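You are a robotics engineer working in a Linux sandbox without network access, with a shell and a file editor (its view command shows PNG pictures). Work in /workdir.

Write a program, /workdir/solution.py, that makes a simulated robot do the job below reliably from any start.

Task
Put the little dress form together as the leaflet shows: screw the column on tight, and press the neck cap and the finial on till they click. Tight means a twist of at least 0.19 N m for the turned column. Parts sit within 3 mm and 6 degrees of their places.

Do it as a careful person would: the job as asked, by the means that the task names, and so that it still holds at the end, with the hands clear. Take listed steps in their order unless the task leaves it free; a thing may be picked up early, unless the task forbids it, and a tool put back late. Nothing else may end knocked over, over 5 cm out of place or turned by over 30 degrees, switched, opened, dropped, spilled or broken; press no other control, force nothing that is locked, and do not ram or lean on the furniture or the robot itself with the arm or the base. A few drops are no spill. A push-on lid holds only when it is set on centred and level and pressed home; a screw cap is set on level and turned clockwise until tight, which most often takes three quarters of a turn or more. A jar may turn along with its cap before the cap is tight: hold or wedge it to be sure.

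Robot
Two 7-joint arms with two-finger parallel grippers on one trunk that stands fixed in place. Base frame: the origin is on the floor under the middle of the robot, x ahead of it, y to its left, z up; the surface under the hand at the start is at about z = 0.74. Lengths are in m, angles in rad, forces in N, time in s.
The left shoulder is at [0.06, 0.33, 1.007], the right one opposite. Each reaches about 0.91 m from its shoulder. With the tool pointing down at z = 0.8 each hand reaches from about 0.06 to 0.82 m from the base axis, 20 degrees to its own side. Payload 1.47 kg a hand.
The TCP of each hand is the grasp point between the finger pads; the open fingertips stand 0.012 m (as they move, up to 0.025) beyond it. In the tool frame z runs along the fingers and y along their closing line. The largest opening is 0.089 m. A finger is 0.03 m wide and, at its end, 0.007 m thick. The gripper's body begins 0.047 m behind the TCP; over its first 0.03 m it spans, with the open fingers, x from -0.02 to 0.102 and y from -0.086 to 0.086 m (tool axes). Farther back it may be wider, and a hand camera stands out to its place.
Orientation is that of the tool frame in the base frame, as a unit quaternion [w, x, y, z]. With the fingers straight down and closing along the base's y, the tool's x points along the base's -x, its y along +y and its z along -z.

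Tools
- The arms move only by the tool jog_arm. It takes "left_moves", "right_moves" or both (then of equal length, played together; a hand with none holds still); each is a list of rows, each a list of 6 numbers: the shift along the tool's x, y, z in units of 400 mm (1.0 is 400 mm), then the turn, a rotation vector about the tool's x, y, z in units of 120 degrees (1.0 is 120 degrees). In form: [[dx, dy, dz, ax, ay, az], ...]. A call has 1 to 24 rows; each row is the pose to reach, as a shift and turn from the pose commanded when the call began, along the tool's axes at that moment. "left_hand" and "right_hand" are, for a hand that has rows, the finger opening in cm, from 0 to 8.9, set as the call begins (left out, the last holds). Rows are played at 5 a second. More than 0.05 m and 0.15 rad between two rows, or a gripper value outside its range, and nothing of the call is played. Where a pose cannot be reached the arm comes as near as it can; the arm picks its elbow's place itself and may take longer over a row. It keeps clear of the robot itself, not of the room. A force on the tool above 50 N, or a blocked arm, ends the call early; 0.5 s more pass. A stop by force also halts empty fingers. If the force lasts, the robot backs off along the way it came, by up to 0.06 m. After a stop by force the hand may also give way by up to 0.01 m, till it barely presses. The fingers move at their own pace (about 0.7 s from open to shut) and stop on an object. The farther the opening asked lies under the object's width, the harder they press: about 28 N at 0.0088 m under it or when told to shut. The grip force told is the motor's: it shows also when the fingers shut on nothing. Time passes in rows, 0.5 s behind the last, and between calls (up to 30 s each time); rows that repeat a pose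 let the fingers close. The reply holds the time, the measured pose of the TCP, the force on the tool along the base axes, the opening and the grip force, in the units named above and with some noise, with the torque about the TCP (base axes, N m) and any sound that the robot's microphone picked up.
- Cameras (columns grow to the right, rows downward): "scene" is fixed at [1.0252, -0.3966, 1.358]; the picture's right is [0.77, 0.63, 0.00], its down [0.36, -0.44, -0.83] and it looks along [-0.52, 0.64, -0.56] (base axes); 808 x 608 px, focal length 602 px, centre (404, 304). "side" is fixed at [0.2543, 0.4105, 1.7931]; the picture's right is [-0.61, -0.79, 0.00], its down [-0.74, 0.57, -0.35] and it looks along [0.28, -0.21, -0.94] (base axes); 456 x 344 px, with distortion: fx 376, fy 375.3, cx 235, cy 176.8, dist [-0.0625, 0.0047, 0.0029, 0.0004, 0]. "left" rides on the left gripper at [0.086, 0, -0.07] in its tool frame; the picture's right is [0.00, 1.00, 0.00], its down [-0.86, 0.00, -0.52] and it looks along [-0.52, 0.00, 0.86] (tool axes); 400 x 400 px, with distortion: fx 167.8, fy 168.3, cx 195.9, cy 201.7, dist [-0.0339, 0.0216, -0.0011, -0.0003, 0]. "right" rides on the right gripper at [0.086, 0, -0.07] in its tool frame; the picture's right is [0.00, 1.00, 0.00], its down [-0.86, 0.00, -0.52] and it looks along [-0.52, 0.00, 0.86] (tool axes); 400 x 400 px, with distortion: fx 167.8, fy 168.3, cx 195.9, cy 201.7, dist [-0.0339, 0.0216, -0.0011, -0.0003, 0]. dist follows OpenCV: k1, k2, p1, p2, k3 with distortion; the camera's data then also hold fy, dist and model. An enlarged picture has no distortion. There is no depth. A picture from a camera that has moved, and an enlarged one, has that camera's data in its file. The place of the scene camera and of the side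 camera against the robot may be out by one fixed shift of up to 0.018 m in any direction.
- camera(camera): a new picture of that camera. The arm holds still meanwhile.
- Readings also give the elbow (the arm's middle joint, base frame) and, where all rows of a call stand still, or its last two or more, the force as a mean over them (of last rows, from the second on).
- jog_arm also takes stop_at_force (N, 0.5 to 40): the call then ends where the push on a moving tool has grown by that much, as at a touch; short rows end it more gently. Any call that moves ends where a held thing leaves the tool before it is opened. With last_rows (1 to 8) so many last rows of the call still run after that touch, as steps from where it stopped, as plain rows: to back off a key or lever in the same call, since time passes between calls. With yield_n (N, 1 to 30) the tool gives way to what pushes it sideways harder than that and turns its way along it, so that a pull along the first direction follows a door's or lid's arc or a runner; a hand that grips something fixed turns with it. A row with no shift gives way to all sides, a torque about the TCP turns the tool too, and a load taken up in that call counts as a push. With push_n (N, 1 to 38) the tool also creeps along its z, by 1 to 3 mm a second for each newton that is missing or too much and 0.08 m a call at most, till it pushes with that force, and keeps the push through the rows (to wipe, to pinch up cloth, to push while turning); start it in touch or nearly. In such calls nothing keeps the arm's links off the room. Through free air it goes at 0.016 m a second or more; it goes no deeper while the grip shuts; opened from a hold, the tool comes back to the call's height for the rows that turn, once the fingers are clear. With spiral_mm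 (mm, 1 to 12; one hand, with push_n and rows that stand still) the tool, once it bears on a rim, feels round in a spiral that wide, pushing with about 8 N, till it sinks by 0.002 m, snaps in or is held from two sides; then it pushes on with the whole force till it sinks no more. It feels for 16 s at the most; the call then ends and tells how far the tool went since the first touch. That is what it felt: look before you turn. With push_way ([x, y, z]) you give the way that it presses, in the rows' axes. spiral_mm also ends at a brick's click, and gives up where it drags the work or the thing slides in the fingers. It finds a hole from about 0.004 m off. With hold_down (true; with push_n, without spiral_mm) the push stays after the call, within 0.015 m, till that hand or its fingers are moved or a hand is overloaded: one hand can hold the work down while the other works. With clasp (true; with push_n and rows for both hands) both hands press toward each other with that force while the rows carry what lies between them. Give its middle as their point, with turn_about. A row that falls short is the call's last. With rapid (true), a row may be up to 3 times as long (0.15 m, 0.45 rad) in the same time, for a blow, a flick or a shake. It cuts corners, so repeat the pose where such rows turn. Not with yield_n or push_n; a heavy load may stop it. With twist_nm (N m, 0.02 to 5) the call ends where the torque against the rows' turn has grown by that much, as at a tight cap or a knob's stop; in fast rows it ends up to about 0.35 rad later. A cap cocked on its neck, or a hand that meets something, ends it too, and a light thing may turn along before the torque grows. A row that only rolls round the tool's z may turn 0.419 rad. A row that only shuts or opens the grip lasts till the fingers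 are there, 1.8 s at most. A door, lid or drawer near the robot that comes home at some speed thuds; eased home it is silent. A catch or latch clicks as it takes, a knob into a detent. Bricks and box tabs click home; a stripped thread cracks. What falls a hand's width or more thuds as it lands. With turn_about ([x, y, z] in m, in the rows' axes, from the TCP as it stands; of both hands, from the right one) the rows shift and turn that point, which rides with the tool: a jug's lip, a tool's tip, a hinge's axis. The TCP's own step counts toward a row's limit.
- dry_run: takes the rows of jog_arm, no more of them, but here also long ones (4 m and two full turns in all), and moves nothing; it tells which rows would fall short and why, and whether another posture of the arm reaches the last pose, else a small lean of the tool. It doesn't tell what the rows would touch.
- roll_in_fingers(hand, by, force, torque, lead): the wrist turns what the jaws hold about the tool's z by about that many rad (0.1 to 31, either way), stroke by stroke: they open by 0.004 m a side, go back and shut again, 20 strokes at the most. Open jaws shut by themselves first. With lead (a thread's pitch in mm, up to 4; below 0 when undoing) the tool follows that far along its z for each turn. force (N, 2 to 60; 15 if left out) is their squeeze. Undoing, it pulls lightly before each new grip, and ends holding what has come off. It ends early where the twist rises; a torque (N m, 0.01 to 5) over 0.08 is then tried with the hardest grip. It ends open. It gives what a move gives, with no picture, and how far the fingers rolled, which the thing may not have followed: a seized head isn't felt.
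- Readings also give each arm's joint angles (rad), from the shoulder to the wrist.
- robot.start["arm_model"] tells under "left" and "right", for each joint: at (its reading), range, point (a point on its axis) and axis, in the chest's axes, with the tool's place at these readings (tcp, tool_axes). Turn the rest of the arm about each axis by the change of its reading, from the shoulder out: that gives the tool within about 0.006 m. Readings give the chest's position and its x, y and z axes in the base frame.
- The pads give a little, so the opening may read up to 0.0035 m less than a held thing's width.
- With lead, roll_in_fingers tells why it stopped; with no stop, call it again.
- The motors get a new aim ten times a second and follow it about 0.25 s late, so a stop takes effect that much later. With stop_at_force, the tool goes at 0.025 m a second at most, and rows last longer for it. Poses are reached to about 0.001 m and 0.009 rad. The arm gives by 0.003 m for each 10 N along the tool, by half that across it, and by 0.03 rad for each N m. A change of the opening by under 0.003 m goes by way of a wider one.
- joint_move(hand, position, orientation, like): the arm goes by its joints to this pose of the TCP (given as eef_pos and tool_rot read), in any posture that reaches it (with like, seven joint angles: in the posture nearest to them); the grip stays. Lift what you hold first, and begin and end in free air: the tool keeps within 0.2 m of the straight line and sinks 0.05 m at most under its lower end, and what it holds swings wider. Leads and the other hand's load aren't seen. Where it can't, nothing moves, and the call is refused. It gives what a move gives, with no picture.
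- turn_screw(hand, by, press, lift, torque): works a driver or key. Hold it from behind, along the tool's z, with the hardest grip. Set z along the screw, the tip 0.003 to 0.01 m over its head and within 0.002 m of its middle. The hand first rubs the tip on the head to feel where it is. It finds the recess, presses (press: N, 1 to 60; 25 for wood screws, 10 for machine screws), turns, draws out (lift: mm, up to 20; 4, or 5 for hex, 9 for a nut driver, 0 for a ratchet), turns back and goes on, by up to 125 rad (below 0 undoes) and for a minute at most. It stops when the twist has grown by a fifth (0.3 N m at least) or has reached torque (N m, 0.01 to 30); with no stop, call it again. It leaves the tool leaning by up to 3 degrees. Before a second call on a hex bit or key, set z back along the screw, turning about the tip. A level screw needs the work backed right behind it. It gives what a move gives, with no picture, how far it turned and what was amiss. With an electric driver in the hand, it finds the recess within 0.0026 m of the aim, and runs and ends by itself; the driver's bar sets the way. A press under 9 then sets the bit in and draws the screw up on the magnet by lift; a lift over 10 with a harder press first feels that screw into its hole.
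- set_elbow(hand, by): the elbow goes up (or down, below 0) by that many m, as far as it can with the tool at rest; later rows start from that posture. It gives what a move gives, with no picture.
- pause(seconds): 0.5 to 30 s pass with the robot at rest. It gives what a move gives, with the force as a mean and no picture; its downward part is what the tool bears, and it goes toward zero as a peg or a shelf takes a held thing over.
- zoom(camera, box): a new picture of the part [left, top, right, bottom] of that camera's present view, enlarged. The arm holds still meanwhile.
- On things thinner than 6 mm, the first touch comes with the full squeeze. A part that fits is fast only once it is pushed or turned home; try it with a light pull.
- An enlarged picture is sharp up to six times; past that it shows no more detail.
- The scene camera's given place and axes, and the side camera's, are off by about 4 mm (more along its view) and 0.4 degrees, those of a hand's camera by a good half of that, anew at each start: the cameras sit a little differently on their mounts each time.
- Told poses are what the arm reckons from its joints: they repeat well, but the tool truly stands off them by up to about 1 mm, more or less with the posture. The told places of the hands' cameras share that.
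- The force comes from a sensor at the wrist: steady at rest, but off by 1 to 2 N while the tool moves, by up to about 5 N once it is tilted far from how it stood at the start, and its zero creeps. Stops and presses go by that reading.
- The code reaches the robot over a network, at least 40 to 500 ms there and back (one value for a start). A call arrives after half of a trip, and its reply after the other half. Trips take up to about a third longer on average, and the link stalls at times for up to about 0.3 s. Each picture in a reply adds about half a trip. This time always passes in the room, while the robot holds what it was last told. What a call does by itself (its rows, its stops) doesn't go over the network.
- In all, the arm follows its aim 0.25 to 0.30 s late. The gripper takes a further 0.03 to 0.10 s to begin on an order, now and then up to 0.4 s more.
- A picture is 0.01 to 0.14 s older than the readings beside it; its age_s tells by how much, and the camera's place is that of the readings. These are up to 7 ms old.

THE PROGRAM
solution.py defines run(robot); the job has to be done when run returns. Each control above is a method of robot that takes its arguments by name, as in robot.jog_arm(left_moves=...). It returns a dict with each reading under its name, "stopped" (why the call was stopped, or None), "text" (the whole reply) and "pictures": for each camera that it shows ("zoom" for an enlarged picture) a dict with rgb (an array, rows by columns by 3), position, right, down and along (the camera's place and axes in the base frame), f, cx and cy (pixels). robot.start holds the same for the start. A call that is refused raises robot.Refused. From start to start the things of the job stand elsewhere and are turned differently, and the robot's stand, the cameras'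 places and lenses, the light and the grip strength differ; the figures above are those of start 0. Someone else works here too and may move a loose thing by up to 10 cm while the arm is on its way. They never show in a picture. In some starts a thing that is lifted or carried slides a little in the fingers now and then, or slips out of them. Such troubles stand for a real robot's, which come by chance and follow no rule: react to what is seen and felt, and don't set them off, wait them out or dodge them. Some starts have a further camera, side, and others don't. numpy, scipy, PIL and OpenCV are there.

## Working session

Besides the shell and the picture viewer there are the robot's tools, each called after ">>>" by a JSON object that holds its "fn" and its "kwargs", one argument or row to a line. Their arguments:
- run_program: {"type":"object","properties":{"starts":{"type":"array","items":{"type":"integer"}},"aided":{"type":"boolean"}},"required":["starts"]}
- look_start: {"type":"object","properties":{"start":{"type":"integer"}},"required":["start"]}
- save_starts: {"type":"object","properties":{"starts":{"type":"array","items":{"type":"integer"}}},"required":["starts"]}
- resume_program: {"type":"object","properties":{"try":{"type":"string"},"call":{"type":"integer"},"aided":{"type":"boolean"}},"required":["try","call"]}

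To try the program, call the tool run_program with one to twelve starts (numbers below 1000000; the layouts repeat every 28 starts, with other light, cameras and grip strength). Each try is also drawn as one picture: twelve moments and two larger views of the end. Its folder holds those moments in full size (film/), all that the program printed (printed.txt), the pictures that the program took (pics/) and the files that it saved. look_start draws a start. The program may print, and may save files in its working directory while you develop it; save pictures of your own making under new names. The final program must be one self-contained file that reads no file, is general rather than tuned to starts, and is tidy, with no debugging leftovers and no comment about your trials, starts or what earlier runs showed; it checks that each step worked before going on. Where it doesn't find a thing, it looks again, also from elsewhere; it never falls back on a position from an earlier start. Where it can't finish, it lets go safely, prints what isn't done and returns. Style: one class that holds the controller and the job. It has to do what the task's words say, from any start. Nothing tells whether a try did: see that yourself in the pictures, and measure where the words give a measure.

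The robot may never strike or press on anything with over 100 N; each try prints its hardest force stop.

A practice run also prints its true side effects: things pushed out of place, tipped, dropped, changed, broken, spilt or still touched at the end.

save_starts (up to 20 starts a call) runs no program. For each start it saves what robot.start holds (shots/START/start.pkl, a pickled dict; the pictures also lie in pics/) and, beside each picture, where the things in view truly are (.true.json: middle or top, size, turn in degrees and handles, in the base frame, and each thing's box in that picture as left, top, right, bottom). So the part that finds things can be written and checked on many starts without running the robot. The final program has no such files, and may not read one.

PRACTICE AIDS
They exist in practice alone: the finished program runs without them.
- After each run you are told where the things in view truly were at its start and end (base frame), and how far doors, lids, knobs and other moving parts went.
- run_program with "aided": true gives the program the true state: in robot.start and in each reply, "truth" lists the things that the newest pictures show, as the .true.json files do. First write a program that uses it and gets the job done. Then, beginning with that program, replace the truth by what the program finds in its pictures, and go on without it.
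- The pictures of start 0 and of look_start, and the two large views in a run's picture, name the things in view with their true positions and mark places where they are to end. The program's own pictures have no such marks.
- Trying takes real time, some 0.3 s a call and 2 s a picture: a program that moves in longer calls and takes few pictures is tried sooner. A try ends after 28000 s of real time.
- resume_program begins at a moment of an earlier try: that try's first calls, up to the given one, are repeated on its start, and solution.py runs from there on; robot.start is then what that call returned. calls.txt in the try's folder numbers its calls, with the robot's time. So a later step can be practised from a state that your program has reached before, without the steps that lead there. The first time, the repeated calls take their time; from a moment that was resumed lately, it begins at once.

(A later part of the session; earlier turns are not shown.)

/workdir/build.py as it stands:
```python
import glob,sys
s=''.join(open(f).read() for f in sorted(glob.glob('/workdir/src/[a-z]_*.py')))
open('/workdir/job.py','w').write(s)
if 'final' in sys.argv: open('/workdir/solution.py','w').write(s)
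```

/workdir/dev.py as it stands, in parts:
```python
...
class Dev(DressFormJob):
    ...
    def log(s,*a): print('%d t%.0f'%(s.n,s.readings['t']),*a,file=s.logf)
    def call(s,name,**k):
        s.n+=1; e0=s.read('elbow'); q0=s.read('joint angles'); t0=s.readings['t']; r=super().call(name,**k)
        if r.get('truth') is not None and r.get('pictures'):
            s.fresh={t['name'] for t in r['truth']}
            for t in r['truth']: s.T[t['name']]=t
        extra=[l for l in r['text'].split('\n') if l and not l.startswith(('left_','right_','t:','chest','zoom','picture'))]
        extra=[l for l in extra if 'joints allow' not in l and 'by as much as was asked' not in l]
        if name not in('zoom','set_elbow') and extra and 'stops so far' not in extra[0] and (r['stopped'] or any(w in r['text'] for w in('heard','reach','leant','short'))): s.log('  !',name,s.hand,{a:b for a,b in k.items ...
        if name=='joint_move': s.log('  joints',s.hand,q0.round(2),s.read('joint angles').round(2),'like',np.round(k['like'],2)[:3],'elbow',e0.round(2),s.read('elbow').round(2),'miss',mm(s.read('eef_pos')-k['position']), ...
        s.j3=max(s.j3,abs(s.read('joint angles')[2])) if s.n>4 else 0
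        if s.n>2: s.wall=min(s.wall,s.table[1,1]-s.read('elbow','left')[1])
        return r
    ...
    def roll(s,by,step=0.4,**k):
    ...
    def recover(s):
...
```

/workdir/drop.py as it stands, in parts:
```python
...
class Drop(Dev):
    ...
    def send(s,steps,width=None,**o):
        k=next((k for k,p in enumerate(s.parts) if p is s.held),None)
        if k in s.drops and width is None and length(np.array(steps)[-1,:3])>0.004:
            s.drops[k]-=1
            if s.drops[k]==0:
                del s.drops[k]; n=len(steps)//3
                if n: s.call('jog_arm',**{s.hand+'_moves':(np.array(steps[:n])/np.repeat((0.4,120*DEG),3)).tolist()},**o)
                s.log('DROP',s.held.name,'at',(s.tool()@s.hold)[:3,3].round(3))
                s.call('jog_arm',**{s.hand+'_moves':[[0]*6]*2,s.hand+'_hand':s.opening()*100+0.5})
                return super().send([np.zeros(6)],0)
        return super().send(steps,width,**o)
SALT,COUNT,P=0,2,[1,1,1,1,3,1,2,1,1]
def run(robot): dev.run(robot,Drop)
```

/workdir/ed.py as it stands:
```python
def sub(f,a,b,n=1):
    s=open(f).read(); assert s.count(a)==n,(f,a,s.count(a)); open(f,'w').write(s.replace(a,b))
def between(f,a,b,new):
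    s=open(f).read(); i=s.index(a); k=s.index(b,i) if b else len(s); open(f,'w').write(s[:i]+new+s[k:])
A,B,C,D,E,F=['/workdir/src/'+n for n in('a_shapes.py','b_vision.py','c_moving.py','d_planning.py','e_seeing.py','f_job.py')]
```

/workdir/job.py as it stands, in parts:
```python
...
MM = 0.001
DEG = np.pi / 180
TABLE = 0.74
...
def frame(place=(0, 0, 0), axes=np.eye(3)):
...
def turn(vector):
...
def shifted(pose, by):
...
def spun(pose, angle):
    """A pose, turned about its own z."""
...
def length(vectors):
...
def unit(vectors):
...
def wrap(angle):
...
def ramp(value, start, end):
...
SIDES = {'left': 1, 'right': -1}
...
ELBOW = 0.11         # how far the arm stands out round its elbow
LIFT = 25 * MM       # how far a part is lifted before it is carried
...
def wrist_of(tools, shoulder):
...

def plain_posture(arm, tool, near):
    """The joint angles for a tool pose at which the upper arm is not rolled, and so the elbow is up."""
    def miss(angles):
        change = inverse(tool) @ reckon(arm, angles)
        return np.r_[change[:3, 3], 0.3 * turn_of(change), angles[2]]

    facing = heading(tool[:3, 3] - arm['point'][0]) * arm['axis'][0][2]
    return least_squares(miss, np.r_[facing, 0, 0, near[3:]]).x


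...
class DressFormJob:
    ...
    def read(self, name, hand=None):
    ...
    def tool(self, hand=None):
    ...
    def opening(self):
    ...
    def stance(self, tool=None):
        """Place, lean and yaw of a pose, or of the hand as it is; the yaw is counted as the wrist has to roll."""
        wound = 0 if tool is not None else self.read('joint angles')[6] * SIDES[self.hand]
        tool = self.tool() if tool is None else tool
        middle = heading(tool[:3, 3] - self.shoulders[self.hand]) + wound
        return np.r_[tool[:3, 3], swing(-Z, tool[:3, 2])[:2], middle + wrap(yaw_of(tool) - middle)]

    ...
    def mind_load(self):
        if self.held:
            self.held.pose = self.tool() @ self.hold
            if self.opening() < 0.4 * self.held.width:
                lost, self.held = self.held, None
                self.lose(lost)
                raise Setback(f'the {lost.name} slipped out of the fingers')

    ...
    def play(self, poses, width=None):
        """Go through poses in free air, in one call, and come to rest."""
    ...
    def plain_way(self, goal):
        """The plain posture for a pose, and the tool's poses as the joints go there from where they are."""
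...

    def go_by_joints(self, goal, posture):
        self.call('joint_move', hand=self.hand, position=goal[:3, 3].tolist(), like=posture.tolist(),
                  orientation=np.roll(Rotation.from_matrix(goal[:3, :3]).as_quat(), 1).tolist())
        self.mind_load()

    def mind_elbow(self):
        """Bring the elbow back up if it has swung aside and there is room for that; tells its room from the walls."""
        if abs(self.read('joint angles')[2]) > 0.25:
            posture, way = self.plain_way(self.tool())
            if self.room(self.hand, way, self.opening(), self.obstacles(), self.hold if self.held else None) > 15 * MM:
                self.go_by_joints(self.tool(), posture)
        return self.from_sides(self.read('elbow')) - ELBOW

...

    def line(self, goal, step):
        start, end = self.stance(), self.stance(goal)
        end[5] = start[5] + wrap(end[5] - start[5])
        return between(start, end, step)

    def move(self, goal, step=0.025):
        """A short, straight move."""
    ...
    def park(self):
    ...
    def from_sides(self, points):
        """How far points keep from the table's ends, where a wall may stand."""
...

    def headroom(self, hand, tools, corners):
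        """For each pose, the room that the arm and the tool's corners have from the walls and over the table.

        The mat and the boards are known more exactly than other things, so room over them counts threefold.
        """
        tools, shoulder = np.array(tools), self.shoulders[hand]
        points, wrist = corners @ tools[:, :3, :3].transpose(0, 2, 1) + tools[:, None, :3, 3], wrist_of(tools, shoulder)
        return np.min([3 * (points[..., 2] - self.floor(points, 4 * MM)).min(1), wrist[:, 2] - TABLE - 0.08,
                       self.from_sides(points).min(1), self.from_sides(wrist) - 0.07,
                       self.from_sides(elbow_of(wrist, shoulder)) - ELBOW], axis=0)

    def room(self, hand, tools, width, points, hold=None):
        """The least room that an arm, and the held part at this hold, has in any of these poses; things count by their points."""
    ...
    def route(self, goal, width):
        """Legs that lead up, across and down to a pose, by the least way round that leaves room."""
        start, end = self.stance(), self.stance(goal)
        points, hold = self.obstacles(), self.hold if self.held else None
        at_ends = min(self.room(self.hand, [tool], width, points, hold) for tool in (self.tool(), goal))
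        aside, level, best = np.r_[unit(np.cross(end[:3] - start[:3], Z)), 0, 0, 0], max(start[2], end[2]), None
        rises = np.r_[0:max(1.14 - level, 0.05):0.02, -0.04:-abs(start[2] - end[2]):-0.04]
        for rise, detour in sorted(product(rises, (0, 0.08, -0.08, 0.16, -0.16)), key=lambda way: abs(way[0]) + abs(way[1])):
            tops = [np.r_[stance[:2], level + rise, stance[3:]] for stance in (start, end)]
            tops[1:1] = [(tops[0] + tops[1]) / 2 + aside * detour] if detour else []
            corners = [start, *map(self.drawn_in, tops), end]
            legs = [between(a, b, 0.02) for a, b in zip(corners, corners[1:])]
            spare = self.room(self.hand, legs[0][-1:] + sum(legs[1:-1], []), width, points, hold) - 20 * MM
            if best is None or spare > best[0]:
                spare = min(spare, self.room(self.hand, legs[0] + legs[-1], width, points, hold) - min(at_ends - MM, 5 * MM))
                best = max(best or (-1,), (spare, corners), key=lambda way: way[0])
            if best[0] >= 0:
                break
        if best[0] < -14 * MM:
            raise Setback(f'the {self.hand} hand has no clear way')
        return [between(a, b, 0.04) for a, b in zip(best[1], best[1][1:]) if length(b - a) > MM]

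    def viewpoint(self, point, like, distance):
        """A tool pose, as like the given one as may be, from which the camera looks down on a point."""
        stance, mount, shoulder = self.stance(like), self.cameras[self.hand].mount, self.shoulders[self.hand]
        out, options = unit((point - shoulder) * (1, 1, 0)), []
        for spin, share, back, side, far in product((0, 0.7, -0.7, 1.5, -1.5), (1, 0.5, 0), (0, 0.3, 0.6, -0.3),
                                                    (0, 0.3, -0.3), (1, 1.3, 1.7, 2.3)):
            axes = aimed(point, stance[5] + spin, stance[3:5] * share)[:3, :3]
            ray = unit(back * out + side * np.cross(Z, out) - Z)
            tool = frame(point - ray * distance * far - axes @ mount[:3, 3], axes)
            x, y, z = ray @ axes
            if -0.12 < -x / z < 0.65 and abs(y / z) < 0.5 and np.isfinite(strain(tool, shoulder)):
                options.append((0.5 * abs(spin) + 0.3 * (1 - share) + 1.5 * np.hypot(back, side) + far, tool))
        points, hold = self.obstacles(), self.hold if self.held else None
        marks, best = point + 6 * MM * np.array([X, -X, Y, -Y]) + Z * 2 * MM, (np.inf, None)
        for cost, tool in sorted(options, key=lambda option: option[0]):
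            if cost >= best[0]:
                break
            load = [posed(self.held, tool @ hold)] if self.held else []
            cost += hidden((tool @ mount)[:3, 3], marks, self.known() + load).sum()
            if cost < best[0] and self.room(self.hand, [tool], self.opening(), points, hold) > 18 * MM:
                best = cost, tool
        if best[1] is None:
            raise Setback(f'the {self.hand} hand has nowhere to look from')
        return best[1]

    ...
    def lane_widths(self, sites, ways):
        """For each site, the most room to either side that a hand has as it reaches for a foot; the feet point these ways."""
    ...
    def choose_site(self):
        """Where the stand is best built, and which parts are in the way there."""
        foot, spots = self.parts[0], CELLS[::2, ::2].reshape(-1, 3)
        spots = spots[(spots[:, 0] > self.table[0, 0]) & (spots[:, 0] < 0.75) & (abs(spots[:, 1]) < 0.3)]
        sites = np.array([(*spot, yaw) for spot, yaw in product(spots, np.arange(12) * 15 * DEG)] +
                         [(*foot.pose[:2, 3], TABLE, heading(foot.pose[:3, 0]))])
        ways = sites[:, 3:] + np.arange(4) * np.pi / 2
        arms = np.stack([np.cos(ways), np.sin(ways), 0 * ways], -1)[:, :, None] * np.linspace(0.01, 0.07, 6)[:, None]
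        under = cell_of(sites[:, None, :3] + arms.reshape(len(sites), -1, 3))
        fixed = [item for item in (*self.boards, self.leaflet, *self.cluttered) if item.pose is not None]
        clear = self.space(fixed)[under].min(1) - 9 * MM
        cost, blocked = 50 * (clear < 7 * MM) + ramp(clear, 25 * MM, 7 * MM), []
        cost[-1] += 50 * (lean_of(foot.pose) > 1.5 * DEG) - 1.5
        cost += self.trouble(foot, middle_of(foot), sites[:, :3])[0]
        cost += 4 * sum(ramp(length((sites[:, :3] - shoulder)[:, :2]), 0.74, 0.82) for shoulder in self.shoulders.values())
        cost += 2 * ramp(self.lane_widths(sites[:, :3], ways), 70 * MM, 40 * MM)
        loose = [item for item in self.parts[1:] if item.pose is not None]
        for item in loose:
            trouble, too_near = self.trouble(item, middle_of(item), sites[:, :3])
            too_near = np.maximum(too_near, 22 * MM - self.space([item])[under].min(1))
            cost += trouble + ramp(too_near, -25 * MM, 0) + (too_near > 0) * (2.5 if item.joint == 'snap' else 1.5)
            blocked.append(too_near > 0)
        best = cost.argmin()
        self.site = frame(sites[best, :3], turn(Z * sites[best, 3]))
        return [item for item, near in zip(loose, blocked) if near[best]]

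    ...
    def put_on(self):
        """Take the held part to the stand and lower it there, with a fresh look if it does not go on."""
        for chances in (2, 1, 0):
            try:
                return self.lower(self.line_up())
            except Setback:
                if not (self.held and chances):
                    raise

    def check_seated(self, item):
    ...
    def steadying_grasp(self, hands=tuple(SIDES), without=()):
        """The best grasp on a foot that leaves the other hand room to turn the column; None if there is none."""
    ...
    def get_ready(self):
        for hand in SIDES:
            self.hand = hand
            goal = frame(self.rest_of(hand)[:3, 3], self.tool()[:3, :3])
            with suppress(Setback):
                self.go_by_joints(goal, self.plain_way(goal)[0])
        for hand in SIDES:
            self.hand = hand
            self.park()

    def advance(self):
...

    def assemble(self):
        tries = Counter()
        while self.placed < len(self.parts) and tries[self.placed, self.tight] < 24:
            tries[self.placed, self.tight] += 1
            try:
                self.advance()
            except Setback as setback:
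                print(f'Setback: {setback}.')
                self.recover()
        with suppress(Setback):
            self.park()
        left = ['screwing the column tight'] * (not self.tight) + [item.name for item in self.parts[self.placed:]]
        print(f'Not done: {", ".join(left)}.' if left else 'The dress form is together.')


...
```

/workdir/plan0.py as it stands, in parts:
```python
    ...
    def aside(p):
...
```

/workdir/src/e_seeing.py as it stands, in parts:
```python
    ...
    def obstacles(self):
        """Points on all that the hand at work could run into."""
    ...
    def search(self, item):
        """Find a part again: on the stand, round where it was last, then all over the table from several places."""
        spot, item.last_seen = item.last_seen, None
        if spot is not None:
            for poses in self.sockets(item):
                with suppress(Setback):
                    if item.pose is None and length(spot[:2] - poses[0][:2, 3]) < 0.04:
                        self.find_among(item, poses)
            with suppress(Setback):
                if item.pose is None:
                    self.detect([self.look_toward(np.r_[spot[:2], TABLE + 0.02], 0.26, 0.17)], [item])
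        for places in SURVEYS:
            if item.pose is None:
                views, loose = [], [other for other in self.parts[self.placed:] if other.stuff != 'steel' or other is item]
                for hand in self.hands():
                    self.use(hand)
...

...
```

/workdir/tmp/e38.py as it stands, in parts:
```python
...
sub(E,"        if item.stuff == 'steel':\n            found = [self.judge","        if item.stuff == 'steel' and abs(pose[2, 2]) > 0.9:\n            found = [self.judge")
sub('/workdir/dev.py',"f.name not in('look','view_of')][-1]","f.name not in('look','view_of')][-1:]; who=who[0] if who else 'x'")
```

```bash
cd /workdir; export OMP_NUM_THREADS=1 OPENBLAS_NUM_THREADS=1; cat > tmp/e39.py <<'E'
from ed import *
sub(B,'''def plain_posture(arm, tool, near):
    """The joint angles for a tool pose at which the upper arm is not rolled, and so the elbow is up."""
''','''def rolled_over(angles):
    return abs(angles[4]) > np.pi / 2


def bent_back(angles):
    """Whether the forearm has rolled over with the wrist bent the wrong way, where it soon meets its limit."""
    return rolled_over(angles) and angles[5] < 0


def plain_posture(arm, tool, near):
    """The joint angles for a tool pose at which the upper arm is not rolled, and so the elbow is up."""
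''')
sub(B,'''    return least_squares(miss, np.r_[facing, 0, 0, near[3:]]).x
''','''    half = np.copysign(np.pi, near[4])
    wrist = near[4:] * (1, -1, 1) + (-half, 0, half) if bent_back(near) else near[4:]
    return least_squares(miss, np.r_[facing, 0, 0, near[3], wrist]).x
''')
sub(C,"wound = 0 if tool is not None else self.read('joint angles')[6] * SIDES[self.hand]","wound = 0 if tool is not None else self.read('joint angles')[[4, 6]].sum() * SIDES[self.hand]")
between(C,"    def mind_elbow","    def line(",'''    def mind_posture(self):
        """Put the arm right if its elbow has swung aside or its wrist is bent back, and there is room for that."""
        angles = self.read('joint angles')
        if abs(angles[2]) > 0.25 and not rolled_over(angles) or bent_back(angles):
            posture, way = self.plain_way(self.tool())
            if self.room(self.hand, way, self.opening(), self.obstacles(), self.hold if self.held else None) > 15 * MM:
                self.go_by_joints(self.tool(), posture)

    def sweep(self, poses, width=None):
        """Go a long way, in stretches so short that the elbow cannot stray into a wall nor the wrist bend far back."""
        while poses:
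            self.mind_posture()
            stretch = min(1.5 * (self.from_sides(self.read('elbow')) - ELBOW), 0.35)
            wrists = wrist_of(np.array([self.tool(), *poses]), self.shoulders[self.hand])
            most = 2 if rolled_over(self.read('joint angles')) else 20
            count = np.clip(np.searchsorted(length(np.diff(wrists, axis=0)).cumsum(), stretch), 2, most)
            self.play(poses[:count], width)
            poses, width = poses[count:], None

''')
between(C,"    def go_by_joints","    def mind_posture",'''    def go_by_joints(self, goal, posture):
        with suppress(Setback):
            self.call('joint_move', hand=self.hand, position=goal[:3, 3].tolist(), like=posture.tolist(),
                      orientation=np.roll(Rotation.from_matrix(goal[:3, :3]).as_quat(), 1).tolist())
        self.mind_load()

''')
sub(F,'''            with suppress(Setback):
                self.go_by_joints(goal, self.plain_way(goal)[0])
''','''            self.go_by_joints(goal, self.plain_way(goal)[0])
''')
# routes
sub(D,'''        aside, level, best = np.r_[unit(np.cross(end[:3] - start[:3], Z)), 0, 0, 0], max(start[2], end[2]), None
        rises = np.r_[0:max(1.14 - level, 0.05):0.02, -0.04:-abs(start[2] - end[2]):-0.04]
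        for rise, detour in sorted(product(rises, (0, 0.08, -0.08, 0.16, -0.16)), key=lambda way: abs(way[0]) + abs(way[1])):
''','''        aside, level, best = np.r_[unit(np.cross(end[:3] - start[:3], Z)), 0, 0, 0], max(start[2], end[2]), None
        if rolled_over(self.read('joint angles')) and length(end[3:5] - start[3:5]) > 0.4:
            level = max(level, TABLE + 0.2)
        rises = np.r_[0:max(1.14 - level, 0.05):0.02, -0.04:-abs(start[2] - end[2]):-0.04]

        def effort(way):
            return abs(way[0]) + abs(way[1]) + 0.2 * bool(way[1]) * self.brink((start + end)[:3] / 2 + aside[:3] * way[1])

        for rise, detour in sorted(product(rises, (0, 0.08, -0.08, 0.16, -0.16)), key=effort):
''')
sub(D,'''    def headroom(self''','''    def brink(self, place):
        """How likely the held part is to go over the table's front edge, were it to fall from a place."""
        return ramp(place[0] - self.table[0, 0], 0.1, 0.02) if self.held else 0

    def headroom(self''')
sub(D,'''                options.append((0.5 * abs(spin) + 0.3 * (1 - share) + 1.5 * np.hypot(back, side) + far, tool))
''','''                cost = 0.5 * abs(spin) + 0.3 * (1 - share) + 1.5 * np.hypot(back, side) + far
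                options.append((cost + 2.5 * self.brink(tool[:3, 3]), tool))
''')
sub(D,'''        cost += 2 * ramp(self.lane_widths(sites[:, :3], ways), 70 * MM, 40 * MM)
''','''        cost += 2 * ramp(self.lane_widths(sites[:, :3], ways), 70 * MM, 40 * MM)
        cost += 1.5 * ramp(sites[:, 0] - self.table[0, 0], 0.16, 0.08)
''')
sub(F,'''                if not (self.held and chances):
                    raise
''','''                if self.held:
                    self.move(shifted(self.tool(), Z * LIFT))
                if not (self.held and chances):
                    raise
''')
between(F,"    def assemble","        with suppress(Setback):\n            self.park()\n        left",'''    def assemble(self):
        tries = Counter()
        while self.placed < len(self.parts) and tries[self.placed, self.tight] < 24:
            stage = self.placed, self.tight
            tries[stage] += 1
            try:
                self.advance()
            except Setback as setback:
                print(f'Setback: {setback}.')
                tries[stage] += tries[stage, str(setback)]
                tries[stage, str(setback)] += 1
                self.recover()
''')
sub('/workdir/dev.py',"        s.j3=max(","        q=s.read('joint angles')\n        if rolled_over(q)!=rolled_over(q0) or (q[5]<0)!=(q0[5]<0): s.log('  wrist',name,s.hand,q0[4:].round(2),q[4:].round(2),'z%.2f'%s.tool()[2,3])\n        s.j3=max(")
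E
python tmp/e39.py; python build.py; cat plan0.py | head -60
```

```text
import sys,pickle,json,time,glob
sys.path.insert(0,'/workdir')
from job import *
def truth_pose(it,t):
    R=turn(Z*np.radians(t['yaw']))
    c=np.array(t['centre'])
    if t.get('tilt',0)>10:
        R=R@turn(Y*np.radians(t['tilt'])) if 'torso' not in it.name else R@turn(X*np.radians(t['tilt']))
    return frame(c-R@it.centre,R) if hasattr(it,'ways') else frame([c[0],c[1],TABLE],R)
def layout(n):
    T={}
    for f in glob.glob(f'/workdir/shots/{n}/pics/*.true.json'):
        d=json.load(open(f)); d=d if isinstance(d,list) else d.get('things',d)
        for t in d: T[t['name']]=t
    return T
def desc(j,g):
    if g is None: return 'NONE'
    t=np.degrees(np.arccos(min(1,-g.tool[2,2]))); r=np.degrees(wrap(yaw_of(g.tool)-heading(g.tool[:3,3]-j.shoulders[g.hand])))
    tip=apply(inverse(g.hold),Z*finger_reach(g.w))*1000
    return f"{g.hand[0]} c{g.cost:.1f} t{t:.0f} r{r:.0f} tip{tip[0]:.0f},{tip[2]:.0f}"
if __name__=='__main__':
  for n in map(int,sys.argv[1:]):
    j=DressFormJob(Record(start=pickle.load(open(f'/workdir/shots/{n}/start.pkl','rb')))); T=layout(n); j.resting=lambda h:True
    for it in (*j.parts,*j.boards): it.pose=truth_pose(it,T[it.name])
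    if 'leaflet' in T: j.leaflet.pose=truth_pose(j.leaflet,T['leaflet'])
    near=min(0.46,min(middle_of(p)[0] for p in j.parts)-0.06); near=max(v for v in (0.35,0.41,0.46) if v<=near+0.011)
    j.table=np.array([[near,-0.65],[1.1,0.56]]); t0=time.time()
    way=j.choose_site(); print(n,'near',near,'site',j.site[:2,3].round(3),round(np.degrees(heading(j.site[:3,0]))),'keep' if length(j.site[:2,3]-j.parts[0].pose[:2,3])<0.002 else '','aside',[p.name for p in way],'%.1fs'%(time.time()-t0))
    out=[]
    def aside(p):
        a=j.aim_aside(p); g=j.grasp(p,a)
        if g: g.w=p.width; p.pose=j.placing(g.hand,p,g.hold,a)[1]; j.hand=g.hand
        out.append(f"[aside {p.name.split()[1]} {desc(j,g)} -> {p.pose[:2,3].round(2)}]")
    for p in way: aside(p)
    for p in j.parts:
        t0=time.time(); a=j.aim_at_seat(p); g=j.grasp(p,a)
        if g is None: aside(p); a=j.aim_at_seat(p); g=j.grasp(p,a)
        if g: g.w=p.width; j.hand=g.hand
        p.pose=j.placing(g.hand,p,g.hold,a)[1] if g else a.poses[0]
        j.placed+=1
        if p.joint=='thread':
            p.pose=shifted(p.pose,Z*0.004); h=j.steadying_grasp()
            if h: h.w=0.018; out.append('HOLD '+desc(j,h)+' cz%.1f'%h.tool[2,0])
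            else: out.append('HOLD NONE '+str([o.name for o in j.neighbours(p) if j.steadying_grasp(without=[o])]))
        out.append(f"{p.name.split()[1][:4]} {'c%.1f'%g.cost if g else 'NONE'} {time.time()-t0:.0f}s")
    print('   '+' | '.join(out))
```

```bash
cd /workdir; export OMP_NUM_THREADS=1 OPENBLAS_NUM_THREADS=1; cat > tmp/e40.py <<'E'
from ed import *
sub(C,"if abs(angles[2]) > 0.25 and not rolled_over(angles) or bent_back(angles):","if abs(angles[2]) > (0.6 if rolled_over(angles) else 0.25) or bent_back(angles):")
E
python tmp/e40.py; python build.py; (timeout 560 python plan0.py 0 1 2 3 4 5 6 > tmp/pa.txt 2>&1 &  timeout 560 python plan0.py 7 8 9 10 11 12 13 > tmp/pb.txt 2>&1; wait); cat tmp/pa.txt tmp/pb.txt | sed 's/ [0-9]*s |/ |/g' | cut -c1-330
```

```text
0 near 0.35 site [0.64  0.124] 60  aside [] 0.6s
   foot c1.4 | foot c1.1 | rose c4.6 | HOLD NONE ['linen torso'] | colu c0.5 | pole c0.5 | slee c0.7 | tors c1.6 | cap c2.4 | fini c1.3 0s
1 near 0.35 site [0.464 0.148] 15  aside [] 0.4s
   foot c1.1 | foot c1.3 | rose c3.0 | HOLD r c4.1 t60 r-39 tip-56,17 cz0.9 | colu c0.5 | pole c0.7 | slee c0.7 | tors c1.6 | cap c1.6 | fini c1.3 1s
2 near 0.41 site [ 0.552 -0.132] 0  aside [] 0.4s
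   foot c2.3 | foot c1.1 | rose c3.1 | HOLD r c4.1 t60 r-26 tip56,17 cz0.9 | colu c0.8 | pole c0.9 | slee c1.7 | tors c1.6 | cap c1.1 | fini c1.3 0s
3 near 0.35 site [ 0.48  -0.028] 15  aside [] 0.5s
   foot c1.2 | foot c1.4 | rose c3.5 | HOLD l c4.1 t60 r-40 tip-56,17 cz0.9 | colu c0.5 | pole c0.5 | slee c0.7 | tors c1.4 | cap c1.6 | fini c1.0 0s
4 near 0.41 site [0.536 0.036] 30  aside [] 0.4s
   foot c1.2 | foot c1.2 | rose c5.2 | HOLD l c4.1 t60 r-33 tip-56,17 cz0.9 | colu c0.5 | pole c0.5 | slee c0.7 | tors c1.5 | cap c1.1 | fini c1.1 0s
5 near 0.41 site [0.576 0.02 ] 15  aside ['linen torso'] 0.5s
   [aside torso l c3.6 t0 r-6 tip-0,138 -> [0.5  0.47]] | foot c2.2 | foot c1.0 | rose c3.0 | HOLD l c4.1 t60 r-50 tip-56,17 cz0.9 | colu c0.5 | pole c0.5 | slee c0.7 | tors c1.3 | cap c1.5 | fini c1.2 0s
6 near 0.46 site [ 0.584 -0.052] 45  aside ['cross foot'] 0.3s
   [aside foot l c2.9 t0 r-134 tip-30,6 -> [0.6 0.4]] | foot c1.4 | foot c1.2 | rose c3.0 | HOLD l c5.3 t60 r-10 tip-49,14 cz0.9 | colu c0.6 | pole c0.5 | slee c1.6 | tors c1.2 | cap c1.5 | fini c1.0 0s
7 near 0.41 site [0.648 0.1  ] 45  aside [] 0.4s
   foot c1.3 | foot c1.4 | rose c3.6 | HOLD NONE [] | colu c0.5 | pole c0.5 | slee c1.3 | tors c1.3 | cap c1.7 | fini c1.6 0s
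8 near 0.41 site [ 0.562 -0.095] 137 keep aside [] 0.4s
   foot c1.0 | foot c1.3 | rose c3.2 | HOLD r c4.4 t60 r-76 tip56,17 cz0.9 | colu c1.0 | pole c0.5 | slee c0.9 | tors c5.1 | cap c1.7 | fini c1.0 0s
9 near 0.35 site [ 0.488 -0.108] 30  aside [] 0.5s
   foot c1.2 | foot c1.1 | rose c3.0 | HOLD l c4.1 t60 r-16 tip-56,17 cz0.9 | colu c0.8 | pole c0.5 | slee c1.1 | tors c1.7 | cap c1.6 | fini c1.3 0s
10 near 0.35 site [ 0.56  -0.068] 60  aside [] 0.4s
   foot c1.1 | foot c2.0 | rose c3.0 | HOLD l c4.2 t60 r10 tip56,17 cz0.9 | colu c4.1 | pole c0.5 | slee c1.1 | tors c1.3 | cap c1.1 | fini c1.0 0s
11 near 0.35 site [0.464 0.06 ] 15  aside [] 0.6s
   foot c1.1 | foot c1.1 | rose c3.0 | HOLD l c4.1 t60 r-48 tip-56,17 cz0.9 | colu c0.5 | pole c0.5 | slee c0.7 | tors c1.3 | cap c1.1 | fini c1.0 0s
12 near 0.46 site [ 0.592 -0.06 ] 15  aside [] 0.4s
   foot c1.1 | foot c2.7 | rose c3.3 | HOLD r c4.1 t60 r-14 tip-56,17 cz0.9 | colu c0.8 | pole c0.8 | slee c0.8 | tors c1.4 | cap c1.9 | fini c1.6 0s
13 near 0.41 site [0.544 0.02 ] 60  aside [] 0.5s
   foot c1.1 | foot c1.2 | rose c3.2 | HOLD l c4.2 t60 r-95 tip-56,17 cz0.9 | colu c0.5 | pole c0.5 | slee c0.7 | tors c1.5 | cap c1.6 | fini c1.1 0s
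```

```bash
cd /workdir; export OMP_NUM_THREADS=1 OPENBLAS_NUM_THREADS=1; cat > tmp/e41.py <<'E'
from ed import *
between(D,"        best = cost.argmin()\n        self.site","    def aim_aside",'''        doubted = np.zeros(len(sites), bool)
        for _ in range(12):
            best = cost.argmin()
            self.site = frame(sites[best, :3], turn(Z * sites[best, 3]))
            in_the_way = [item for item, near in zip(loose, blocked) if near[best]]
            if doubted[best] or self.can_steady(in_the_way):
                break
            alike = (length(sites[:, :2] - sites[best, :2]) < 0.04) & (abs(wrap(4 * (sites[:, 3] - sites[best, 3]))) < 80 * DEG)
            cost, doubted = cost + 2 * (alike & ~doubted), doubted | alike
        return in_the_way

    def can_steady(self, without):
        """Whether a hand could hold a foot at the site while the other turns the column, were these parts gone."""
        poses = [item.pose for item in self.parts]
        for item in self.parts[:4]:
            item.pose = spun(shifted(self.site, Z * item.seat), np.pi / 2 * (item is self.parts[1]))
        grasp = self.steadying_grasp(without=without)
        for item, pose in zip(self.parts, poses):
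            item.pose = pose
        return bool(grasp)

''')
E
python tmp/e41.py; python build.py; (timeout 560 python plan0.py 0 > tmp/pa.txt 2>&1 &  timeout 560 python plan0.py 7 5 > tmp/pb.txt 2>&1; wait); cat tmp/pa.txt tmp/pb.txt | sed 's/ [0-9]*s |/ |/g' | cut -c1-330; grep -h "table" runs/02*_start7/log.txt | cut -c1-60
```

```text
0 near 0.35 site [0.64  0.124] 60  aside [] 7.7s
   foot c1.4 | foot c1.1 | rose c4.6 | HOLD NONE ['linen torso'] | colu c0.5 | pole c0.5 | slee c0.7 | tors c1.6 | cap c2.4 | fini c1.3 0s
7 near 0.41 site [0.504 0.044] 45  aside ['linen torso'] 9.4s
   [aside torso r c2.8 t0 r9 tip-0,138 -> [ 0.53 -0.37]] | foot c1.6 | foot c1.3 | rose c3.3 | HOLD l c4.2 t60 r86 tip-56,17 cz0.9 | colu c0.8 | pole c0.5 | slee c0.7 | tors c1.3 | cap c1.5 | fini c1.0 0s
5 near 0.41 site [0.576 0.02 ] 15  aside ['linen torso'] 9.2s
   [aside torso l c3.6 t0 r-6 tip-0,138 -> [0.5  0.47]] | foot c2.2 | foot c1.0 | rose c3.0 | HOLD l c4.1 t60 r-50 tip-56,17 cz0.9 | colu c0.5 | pole c0.5 | slee c0.7 | tors c1.3 | cap c1.5 | fini c1.2 0s
48 t65 table [ 0.412 -0.648  1.196  0.708] cam ['[83.6 3.1 -
```

```bash
cd /workdir; cat > tmp/e42.py <<'E'
from ed import *
sub(F,"""                if self.held:
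                    self.move(shifted(self.tool(), Z * LIFT))
""","""                if self.held:
                    self.move(shifted(self.tool(), Z * (LIFT + (self.held.mouth - self.held.seat) / 2)))
""")
sub('/workdir/drop.py',"SALT,COUNT,P=0,2,[1,1,1,1,3,1,2,1,1]","SALT,COUNT,P=1,2,[2,1,1,4,2,2,0.5,2,0.5]")
sub('/workdir/drop.py',"return super().send([np.zeros(6)],0)","super().send([np.zeros(6)],0); return super().send(np.array(steps)[n:]-(steps[n-1] if n else 0),width,**o)")
E
python tmp/e42.py; python build.py; cp -r src tmp/src_v5
```

```text
(no output)
```

>>> {"fn": "run_program", "kwargs": {
  "starts": [38,5,7,13,6,9],
  "aided": true
}}

```text
start 38: the program ran to its end; ended at 813 s after 449 calls; force stops 0; side effects: none; picture: runs/025_start38/film.png
truly, at the start (base frame, m): studded foot middle [0.519, -0.05, 0.761], turned -9.0 degrees; cross foot middle [0.723, -0.191, 0.751], turned -179.0 degrees; brass rosette middle [0.466, -0.151, 0.744], turned 88.0 degrees; steel pole middle [0.595, 0.223, 0.794], turned -62.0 degrees; brass sleeve middle [0.754, 0.116, 0.751], turned -4.0 degrees; linen torso middle [0.657, -0.277, 0.823], turned -142.0 degrees; turned column middle [0.452, 0.064, 0.753], turned -61.0 degrees; neck cap middle [0.482, -0.224, 0.75], turned 151.0 degrees; brass finial middle [0.519, -0.291, 0.755], turned 60.0 degrees; stand parts board middle [0.571, 0.136, 0.755], turned -62.0 degrees; torso board middle [0.621, -0.338, 0.75], turned -89.0 degrees
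truly, at the end (base frame, m): studded foot middle [0.576, -0.069, 0.761], turned -123.0 degrees; cross foot middle [0.576, -0.069, 0.751], turned 150.0 degrees; brass rosette middle [0.577, -0.069, 0.767], turned 106.0 degrees; steel pole middle [0.577, -0.069, 0.846], turned -112.0 degrees; brass sleeve middle [0.576, -0.069, 0.835], turned -36.0 degrees; linen torso middle [0.577, -0.068, 0.921], turned -122.0 degrees; turned column middle [0.576, -0.069, 0.798], turned -23.0 degrees; neck cap middle [0.577, -0.069, 0.996], turned 165.0 degrees; brass finial middle [0.577, -0.069, 1.014], turned 85.0 degrees
placed 9 setbacks ['the turned column does not show in the fingers as it should', 'the steel pole slipped out of the fingers']

start 5: the program ran to its end; ended at 820 s after 508 calls; force stops 0; side effects: none; picture: runs/025_start5/film.png
truly, at the start (base frame, m): studded foot middle [0.801, 0.021, 0.761], turned -176.0 degrees; cross foot middle [0.568, 0.271, 0.759], turned -41.0 degrees; brass rosette middle [0.501, 0.063, 0.744], turned 75.0 degrees; steel pole middle [0.684, 0.35, 0.794], turned -90.0 degrees; brass sleeve middle [0.685, 0.437, 0.751], turned 72.0 degrees; linen torso middle [0.625, 0.067, 0.815], turned 44.0 degrees; turned column middle [0.466, 0.313, 0.766], turned 106.0 degrees; neck cap middle [0.749, -0.184, 0.75], turned -88.0 degrees; brass finial middle [0.529, -0.102, 0.755], turned 172.0 degrees; torso board middle [0.592, -0.188, 0.75], turned -84.0 degrees; stand parts board middle [0.622, 0.284, 0.755], turned -90.0 degrees
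truly, at the end (base frame, m): studded foot middle [0.576, 0.019, 0.761], turned -168.0 degrees; cross foot middle [0.576, 0.019, 0.751], turned -75.0 degrees; brass rosette middle [0.576, 0.02, 0.767], turned 51.0 degrees; steel pole middle [0.576, 0.02, 0.846], turned -123.0 degrees; brass sleeve middle [0.576, 0.019, 0.835], turned 35.0 degrees; linen torso middle [0.577, 0.019, 0.921], turned 13.0 degrees; turned column middle [0.576, 0.019, 0.798], turned -38.0 degrees; neck cap middle [0.716, -0.3, 0.751], turned 65.0 degrees; brass finial middle [0.529, -0.102, 0.755], turned 172.0 degrees
placed 7 setbacks ['the turned column slipped out of the fingers', 'the neck cap is no longer where it was', 'the neck cap is not where it was seen', 'the neck cap slipped out of the fingers', 'there is no way to take the neck cap', 'there is no way to take the neck cap', 'there is no way to take the neck cap', 'there is no way to take the neck cap']

start 7: the program ran to its end; ended at 911 s after 498 calls; force stops 0; side effects: none; picture: runs/025_start7/film.png
truly, at the start (base frame, m): studded foot middle [0.734, 0.031, 0.761], turned -9.0 degrees; cross foot middle [0.513, 0.373, 0.751], turned 38.0 degrees; brass rosette middle [0.659, -0.049, 0.744], turned -63.0 degrees; steel pole middle [0.674, 0.333, 0.794], turned -88.0 degrees; brass sleeve middle [0.459, 0.15, 0.751], turned 82.0 degrees; linen torso middle [0.503, 0.08, 0.815], turned -158.0 degrees; turned column middle [0.598, 0.252, 0.774], turned 89.0 degrees; neck cap middle [0.603, 0.008, 0.75], turned -19.0 degrees; brass finial middle [0.603, -0.166, 0.763], turned -39.0 degrees; stand parts board middle [0.615, 0.265, 0.755], turned -88.0 degrees; torso board middle [0.612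, -0.19, 0.75], turned -101.0 degrees
truly, at the end (base frame, m): studded foot middle [0.513, 0.051, 0.761], turned 45.0 degrees; cross foot middle [0.513, 0.051, 0.751], turned -45.0 degrees; brass rosette middle [0.513, 0.051, 0.767], turned -24.0 degrees; steel pole middle [0.513, 0.051, 0.846], turned -111.0 degrees; brass sleeve middle [0.513, 0.05, 0.835], turned 104.0 degrees; linen torso middle [0.513, 0.051, 0.921], turned -135.0 degrees; turned column middle [0.513, 0.051, 0.798], turned 57.0 degrees; neck cap middle [0.513, 0.05, 0.996], turned -60.0 degrees; brass finial middle [0.513, 0.05, 1.014], turned -13.0 degrees
placed 9 setbacks ['the brass rosette slipped out of the fingers', 'the steel pole slipped out of the fingers', 'the brass sleeve slipped out of the fingers']

start 13: the program ran to its end; ended at 949 s after 524 calls; force stops 0; side effects: none; picture: runs/025_start13/film.png
truly, at the start (base frame, m): studded foot middle [0.546, 0.113, 0.761], turned -48.0 degrees; cross foot middle [0.7, 0.417, 0.751], turned -89.0 degrees; brass rosette middle [0.724, 0.147, 0.744], turned 142.0 degrees; steel pole middle [0.633, 0.387, 0.794], turned -90.0 degrees; brass sleeve middle [0.663, 0.054, 0.751], turned -73.0 degrees; linen torso middle [0.661, -0.088, 0.823], turned 92.0 degrees; turned column middle [0.479, 0.451, 0.766], turned -1.0 degrees; neck cap middle [0.755, -0.08, 0.75], turned 5.0 degrees; brass finial middle [0.603, -0.148, 0.763], turned 80.0 degrees; stand parts board middle [0.57, 0.321, 0.755], turned -90.0 degrees; leaflet middle [0.92, 0.403, 0.873], turned -107.0 degrees; torso board middle [0.626, -0.154, 0.75], turned -92.0 degrees
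truly, at the end (base frame, m): studded foot middle [0.546, 0.021, 0.761], turned -120.0 degrees; cross foot middle [0.546, 0.021, 0.751], turned 150.0 degrees; brass rosette middle [0.546, 0.021, 0.767], turned 140.0 degrees; steel pole middle [0.546, 0.021, 0.846], turned -130.0 degrees; brass sleeve middle [0.546, 0.021, 0.835], turned -73.0 degrees; linen torso middle [0.546, 0.021, 0.921], turned 61.0 degrees; turned column middle [0.546, 0.021, 0.798], turned -62.0 degrees; neck cap middle [0.545, 0.021, 0.996], turned 3.0 degrees; brass finial middle [0.545, 0.021, 1.014], turned 97.0 degrees; stand parts board middle [0.57, 0.322, 0.755], turned -90.0 degrees
placed 9 setbacks ['the cross foot slipped out of the fingers', 'the turned column slipped out of the fingers', 'the neck cap slipped out of the fingers']

start 6: the program ran to its end; ended at 976 s after 507 calls; force stops 0; side effects: none; picture: runs/025_start6/film.png
truly, at the start (base frame, m): studded foot middle [0.645, -0.113, 0.761], turned -88.0 degrees; cross foot middle [0.543, -0.075, 0.751], turned -172.0 degrees; brass rosette middle [0.662, 0.258, 0.744], turned 165.0 degrees; steel pole middle [0.66, 0.177, 0.794], turned -91.0 degrees; brass sleeve middle [0.59, -0.135, 0.751], turned 75.0 degrees; linen torso middle [0.517, -0.187, 0.815], turned 108.0 degrees; turned column middle [0.579, 0.21, 0.774], turned -125.0 degrees; neck cap middle [0.685, -0.448, 0.75], turned 0.0 degrees; brass finial middle [0.696, -0.166, 0.755], turned 136.0 degrees; stand parts board middle [0.597, 0.112, 0.755], turned -91.0 degrees; torso board middle [0.595, -0.378, 0.75], turned -86.0 degrees
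truly, at the end (base frame, m): studded foot middle [0.582, -0.054, 0.761], turned -138.0 degrees; cross foot middle [0.582, -0.054, 0.751], turned -46.0 degrees; brass rosette middle [0.582, -0.054, 0.767], turned 167.0 degrees; steel pole middle [0.583, -0.055, 0.846], turned -112.0 degrees; brass sleeve middle [0.583, -0.054, 0.835], turned 137.0 degrees; linen torso middle [0.584, -0.057, 0.921], turned 40.0 degrees; turned column middle [0.582, -0.054, 0.798], turned -168.0 degrees; neck cap middle [0.584, -0.057, 0.996], turned 21.0 degrees; brass finial middle [0.584, -0.057, 1.014], turned 151.0 degrees
placed 9 setbacks ['the stand has turned', 'the steel pole slipped out of the fingers', 'the brass sleeve slipped out of the fingers']

start 9: the program ran to its end; ended at 360 s after 222 calls; force stops 0; side effects: none; picture: runs/025_start9/film.png
truly, at the start (base frame, m): studded foot middle [0.569, -0.149, 0.761], turned 10.0 degrees; cross foot middle [0.429, 0.135, 0.756], turned 58.0 degrees; brass rosette middle [0.5, 0.013, 0.744], turned -104.0 degrees; steel pole middle [0.622, 0.231, 0.794], turned -90.0 degrees; brass sleeve middle [0.633, 0.017, 0.751], turned -50.0 degrees; linen torso middle [0.698, -0.047, 0.815], turned 4.0 degrees; turned column middle [0.675, 0.314, 0.766], turned 155.0 degrees; neck cap middle [0.61, -0.088, 0.75], turned -82.0 degrees; brass finial middle [0.516, -0.257, 0.763], turned 180.0 degrees; stand parts board middle [0.56, 0.165, 0.755], turned -90.0 degrees; torso board middle [0.531, -0.318, 0.75], turned -121.0 degrees; leaflet middle [0.868, 0.242, 0.873], turned -87.0 degrees
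truly, at the end (base frame, m): studded foot middle [0.488, -0.109, 0.761], turned 30.0 degrees; cross foot middle [0.488, -0.109, 0.751], turned -60.0 degrees; brass rosette middle [0.488, -0.109, 0.767], turned -125.0 degrees; steel pole middle [0.622, 0.231, 0.794], turned -90.0 degrees; brass sleeve middle [0.633, 0.017, 0.751], turned -50.0 degrees; linen torso middle [0.698, -0.047, 0.815], turned 4.0 degrees; turned column middle [0.488, -0.109, 0.802], turned -31.0 degrees; neck cap middle [0.61, -0.088, 0.75], turned -82.0 degrees; brass finial middle [0.516, -0.257, 0.763], turned 180.0 degrees; torso board middle [0.531, -0.318, 0.75], turned -121.0 degrees; stand parts board middle [0.56, 0.165, 0.755], turned -90.0 degrees
placed 4 setbacks ['the turned column slipped out of the fingers', 'the left hand has no clear way', 'the left hand has no clear way', 'the left hand has no clear way', 'the left hand has no clear way', 'the left hand has no clear way', 'the left hand has no clear way', 'the left hand has no clear way']
```

```bash
cd /workdir; echo == 9; awk '$1>=165' runs/025_start9/log.txt | grep -v "joints\|Setback:" | cut -c1-200 | head -40; echo == 5; awk '$1>=425' runs/025_start5/log.txt | grep -v "joints\|Setback:" | cut -c1-200 | head -50
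```

```text
== 9
166 t263   found e[1.5 1.0 -0.6] t90.0/90
166 t263 plan turcol left seat c4.3 tilt52 roll-10 tip [-1.5 0.0 24.8] cpu1
169 t267   recognise turcol e[1.1 0.4 -0.5] t90.0/90 ['0.93/90', '0.93/90', '0.91/90']
169 t267 plan turcol left seat c4.3 tilt53 roll-10 tip [-1.5 0.0 24.8] cpu0
170 t271   wrist jog_arm left [-0.    0.65 -0.21] [ 2.72  0.44 -2.89] z0.83
172 t272   confirm True e[0.8 0.5 -1.7] t90.0/90 sc0.46
182 t285   hold w26.5 f21 d [0.9 -0.0 -1.2] r0.0 e[-0.2 1.1 -0.7] t90.0/90 sc0.74
186 t292   wrist jog_arm left [ 1.88  0.02 -2.08] [ 1.12  0.04 -1.49] z0.94
191 t300   foot True d [-0.3 -0.6 -0.1] e[0.3 0.3 -0.9] t0.2/0 y0.0 sc0.89
195 t306   hold w26.5 f21 d [-0.1 -0.1 0.2] r0.0 e[1.0 0.5 -1.7] t0.2/0 sc0.76
195 t306   foot True d [0.2 0.1 -0.2] e[0.5 0.4 -1.0] t0.2/0 y0.0 sc0.54
199 t312   feel 4 True above3.6 off [-0.1 -0.3] F [ 0.1 -0.5  1.3]
201 t314   holder cross foot left c4.0 tilt60 camz0.87 tip [-55.5 0.0 17.2] cpu2
201 t314 SETBACK the left hand has no clear way ['hold_stand', 'find_stand', 'travel', 'route']
203 t320   ! jog_arm left {'stop_at_force': 12} left hand out of reach, approached as far as the arm can: row 7 (row 7: the arm would meet the other arm; short by 0.003 m and 0.0 rad) F [ 0.  -0.2  0.
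204 t322   holder cross foot left c4.0 tilt60 camz0.87 tip [-55.5 0.0 17.2] cpu2
204 t322 SETBACK the left hand has no clear way ['hold_stand', 'find_stand', 'travel', 'route']
206 t326   ! jog_arm left {'stop_at_force': 12} left hand out of reach, approached as far as the arm can: row 1 (row 1: the arm would meet the other arm; short by 0.005 m and 0.0 rad) F [ 0.3 -0.5  0.
207 t328   holder cross foot left c4.0 tilt60 camz0.87 tip [-55.5 0.0 17.2] cpu2
207 t328 SETBACK the left hand has no clear way ['hold_stand', 'find_stand', 'travel', 'route']
209 t333   ! jog_arm left {'stop_at_force': 12} left hand out of reach, approached as far as the arm can: row 1 (row 1: the arm would meet the other arm; short by 0.005 m and 0.0 rad) F [ 0.3 -0.7  0.
210 t335   holder cross foot left c4.0 tilt60 camz0.87 tip [-55.5 0.0 17.2] cpu2
210 t335 SETBACK the left hand has no clear way ['hold_stand', 'find_stand', 'travel', 'route']
212 t339   ! jog_arm left {'stop_at_force': 12} left hand out of reach, approached as far as the arm can: row 1 (row 1: the arm would meet the other arm; short by 0.005 m and 0.0 rad) F [ 0.1 -0.4  0.
213 t341   holder cross foot left c4.0 tilt60 camz0.87 tip [-55.5 0.0 17.2] cpu2
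213 t341 SETBACK the left hand has no clear way ['hold_stand', 'find_stand', 'travel', 'route']
215 t346   ! jog_arm left {'stop_at_force': 12} left hand out of reach, approached as far as the arm can: row 1 (row 1: the arm would meet the other arm; short by 0.005 m and 0.0 rad) F [ 0.2 -0.1  0.
216 t347   holder cross foot left c4.0 tilt60 camz0.87 tip [-55.5 0.0 17.2] cpu2
216 t347 SETBACK the left hand has no clear way ['hold_stand', 'find_stand', 'travel', 'route']
218 t352   ! jog_arm left {'stop_at_force': 12} left hand out of reach, approached as far as the arm can: row 1 (row 1: the arm would meet the other arm; short by 0.005 m and 0.0 rad) F [ 0.1 -0.5  0.
219 t354   holder cross foot left c4.0 tilt60 camz0.87 tip [-55.5 0.0 17.2] cpu2
219 t354 SETBACK the left hand has no clear way ['hold_stand', 'find_stand', 'travel', 'route']
221 t359   ! jog_arm left {'stop_at_force': 12} left hand out of reach, approached as far as the arm can: row 1 (row 1: the arm would meet the other arm; short by 0.005 m and 0.0 rad) F [ 0.  -0.4  0.
222 t360 Not done: screwing the column tight, steel pole, brass sleeve, linen torso, neck cap, brass finial.
222 t360 END placed 4 cpu65 pics 34 wall0.23 j3 0.49
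== 5
425 t679   found e[0.8 -0.8 0.1] t46.0/44
425 t679 plan neccap right seat c2.4 tilt8 roll-109 tip [-3.7 0.0 9.8] cpu0
428 t684   recognise neccap e[-0.2 -0.4 0.4] t46.0/44 ['0.94/46', '0.93/46', '0.95/46']
428 t684 plan neccap right seat c2.3 tilt8 roll-107 tip [-3.7 0.0 9.8] cpu0
432 t689   confirm True e[-0.2 -0.4 1.0] t45.9/44 sc0.89
442 t702   hold w27.6 f28 d [0.1 -0.0 -0.2] r0.0 e[0.3 -0.1 1.0] t45.9/45 sc0.76
443 t703 DROP neck cap at [ 0.731 -0.255  0.845]
444 t704   ! jog_arm right {'right_hand': 3.26} heard: thud F [-0.3 -0.2 -0.3]
445 t705 SETBACK the neck cap slipped out of the fingers ['play', 'jog', 'send', 'mind_load']
448 t710 search neck cap
451 t716   found e[-0.8 -0.4 -0.7] t0.0/180
451 t716 plan neccap right seat c1.3 tilt7 roll6 tip [-0.8 0.0 8.7] cpu0
454 t720   recognise neccap e[0.2 -0.8 -0.4] t1.6/180 ['0.86/0', '0.86/0', '0.96/180', '0.91/46']
454 t720 plan neccap right seat c1.3 tilt6 roll-16 tip [-1.0 0.0 6.7] cpu0
457 t723   confirm False e[0.3 -0.9 -0.2] t180.0/180 sc0.66
457 t723 plan neccap NONE
457 t723 plan neccap NONE
457 t723 SETBACK there is no way to take the neck cap ['advance', 'carry', 'approach', 'plan_or_clear']
460 t734 search neck cap
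463 t738   found e[-0.0 -0.7 -0.6] t0.0/180
463 t738 plan neccap right seat c1.3 tilt7 roll-1 tip [-1.0 0.0 6.7] cpu0
466 t742   recognise neccap e[0.1 -0.5 -0.4] t1.3/180 ['0.85/0', '0.85/0', '0.95/180', '0.91/46']
466 t742 plan neccap right seat c1.3 tilt7 roll-25 tip [-1.0 0.0 6.7] cpu0
469 t746   confirm False e[0.1 -0.8 -0.5] t180.0/180 sc0.63
469 t746 plan neccap NONE
469 t746 plan neccap NONE
469 t746 SETBACK there is no way to take the neck cap ['advance', 'carry', 'approach', 'plan_or_clear']
472 t757 search neck cap
475 t761   found e[0.0 -1.2 -0.7] t0.0/180
475 t761 plan neccap right seat c1.3 tilt7 roll-4 tip [-1.0 0.0 6.7] cpu0
478 t765   recognise neccap e[0.4 -1.2 -0.4] t0.7/180 ['0.85/0', '0.85/0', '0.95/180', '0.91/46']
478 t765 plan neccap right seat c1.3 tilt7 roll16 tip [-1.0 0.0 6.7] cpu0
481 t769   confirm False e[0.4 -1.0 -0.1] t180.0/180 sc0.67
481 t769 plan neccap NONE
481 t769 plan neccap NONE
481 t769 SETBACK there is no way to take the neck cap ['advance', 'carry', 'approach', 'plan_or_clear']
484 t780 search neck cap
487 t784   found e[-0.1 -0.8 -0.6] t0.0/180
487 t784 plan neccap right seat c1.3 tilt7 roll1 tip [-1.0 0.0 6.7] cpu0
490 t788   recognise neccap e[-0.1 -0.8 -0.5] t0.2/180 ['0.85/0', '0.85/0', '0.96/180', '0.91/46']
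490 t788 plan neccap right seat c1.3 tilt7 roll-6 tip [-1.0 0.0 6.7] cpu0
493 t791   confirm False e[-0.0 -0.9 -0.4] t180.0/180 sc0.66
493 t791 plan neccap NONE
493 t791 plan neccap NONE
493 t791 SETBACK there is no way to take the neck cap ['advance', 'carry', 'approach', 'plan_or_clear']
496 t802 search neck cap
499 t806   found e[-0.1 -1.2 -0.6] t0.0/180
499 t806 plan neccap right seat c1.3 tilt7 roll0 tip [-1.0 0.0 6.7] cpu0
502 t810   recognise neccap e[0.2 -0.8 -0.5] t0.3/180 ['0.85/0', '0.85/0', '0.95/180', '0.91/46']
502 t810 plan neccap right seat c1.3 tilt8 roll-2 tip [-1.0 0.0 6.7] cpu0
```

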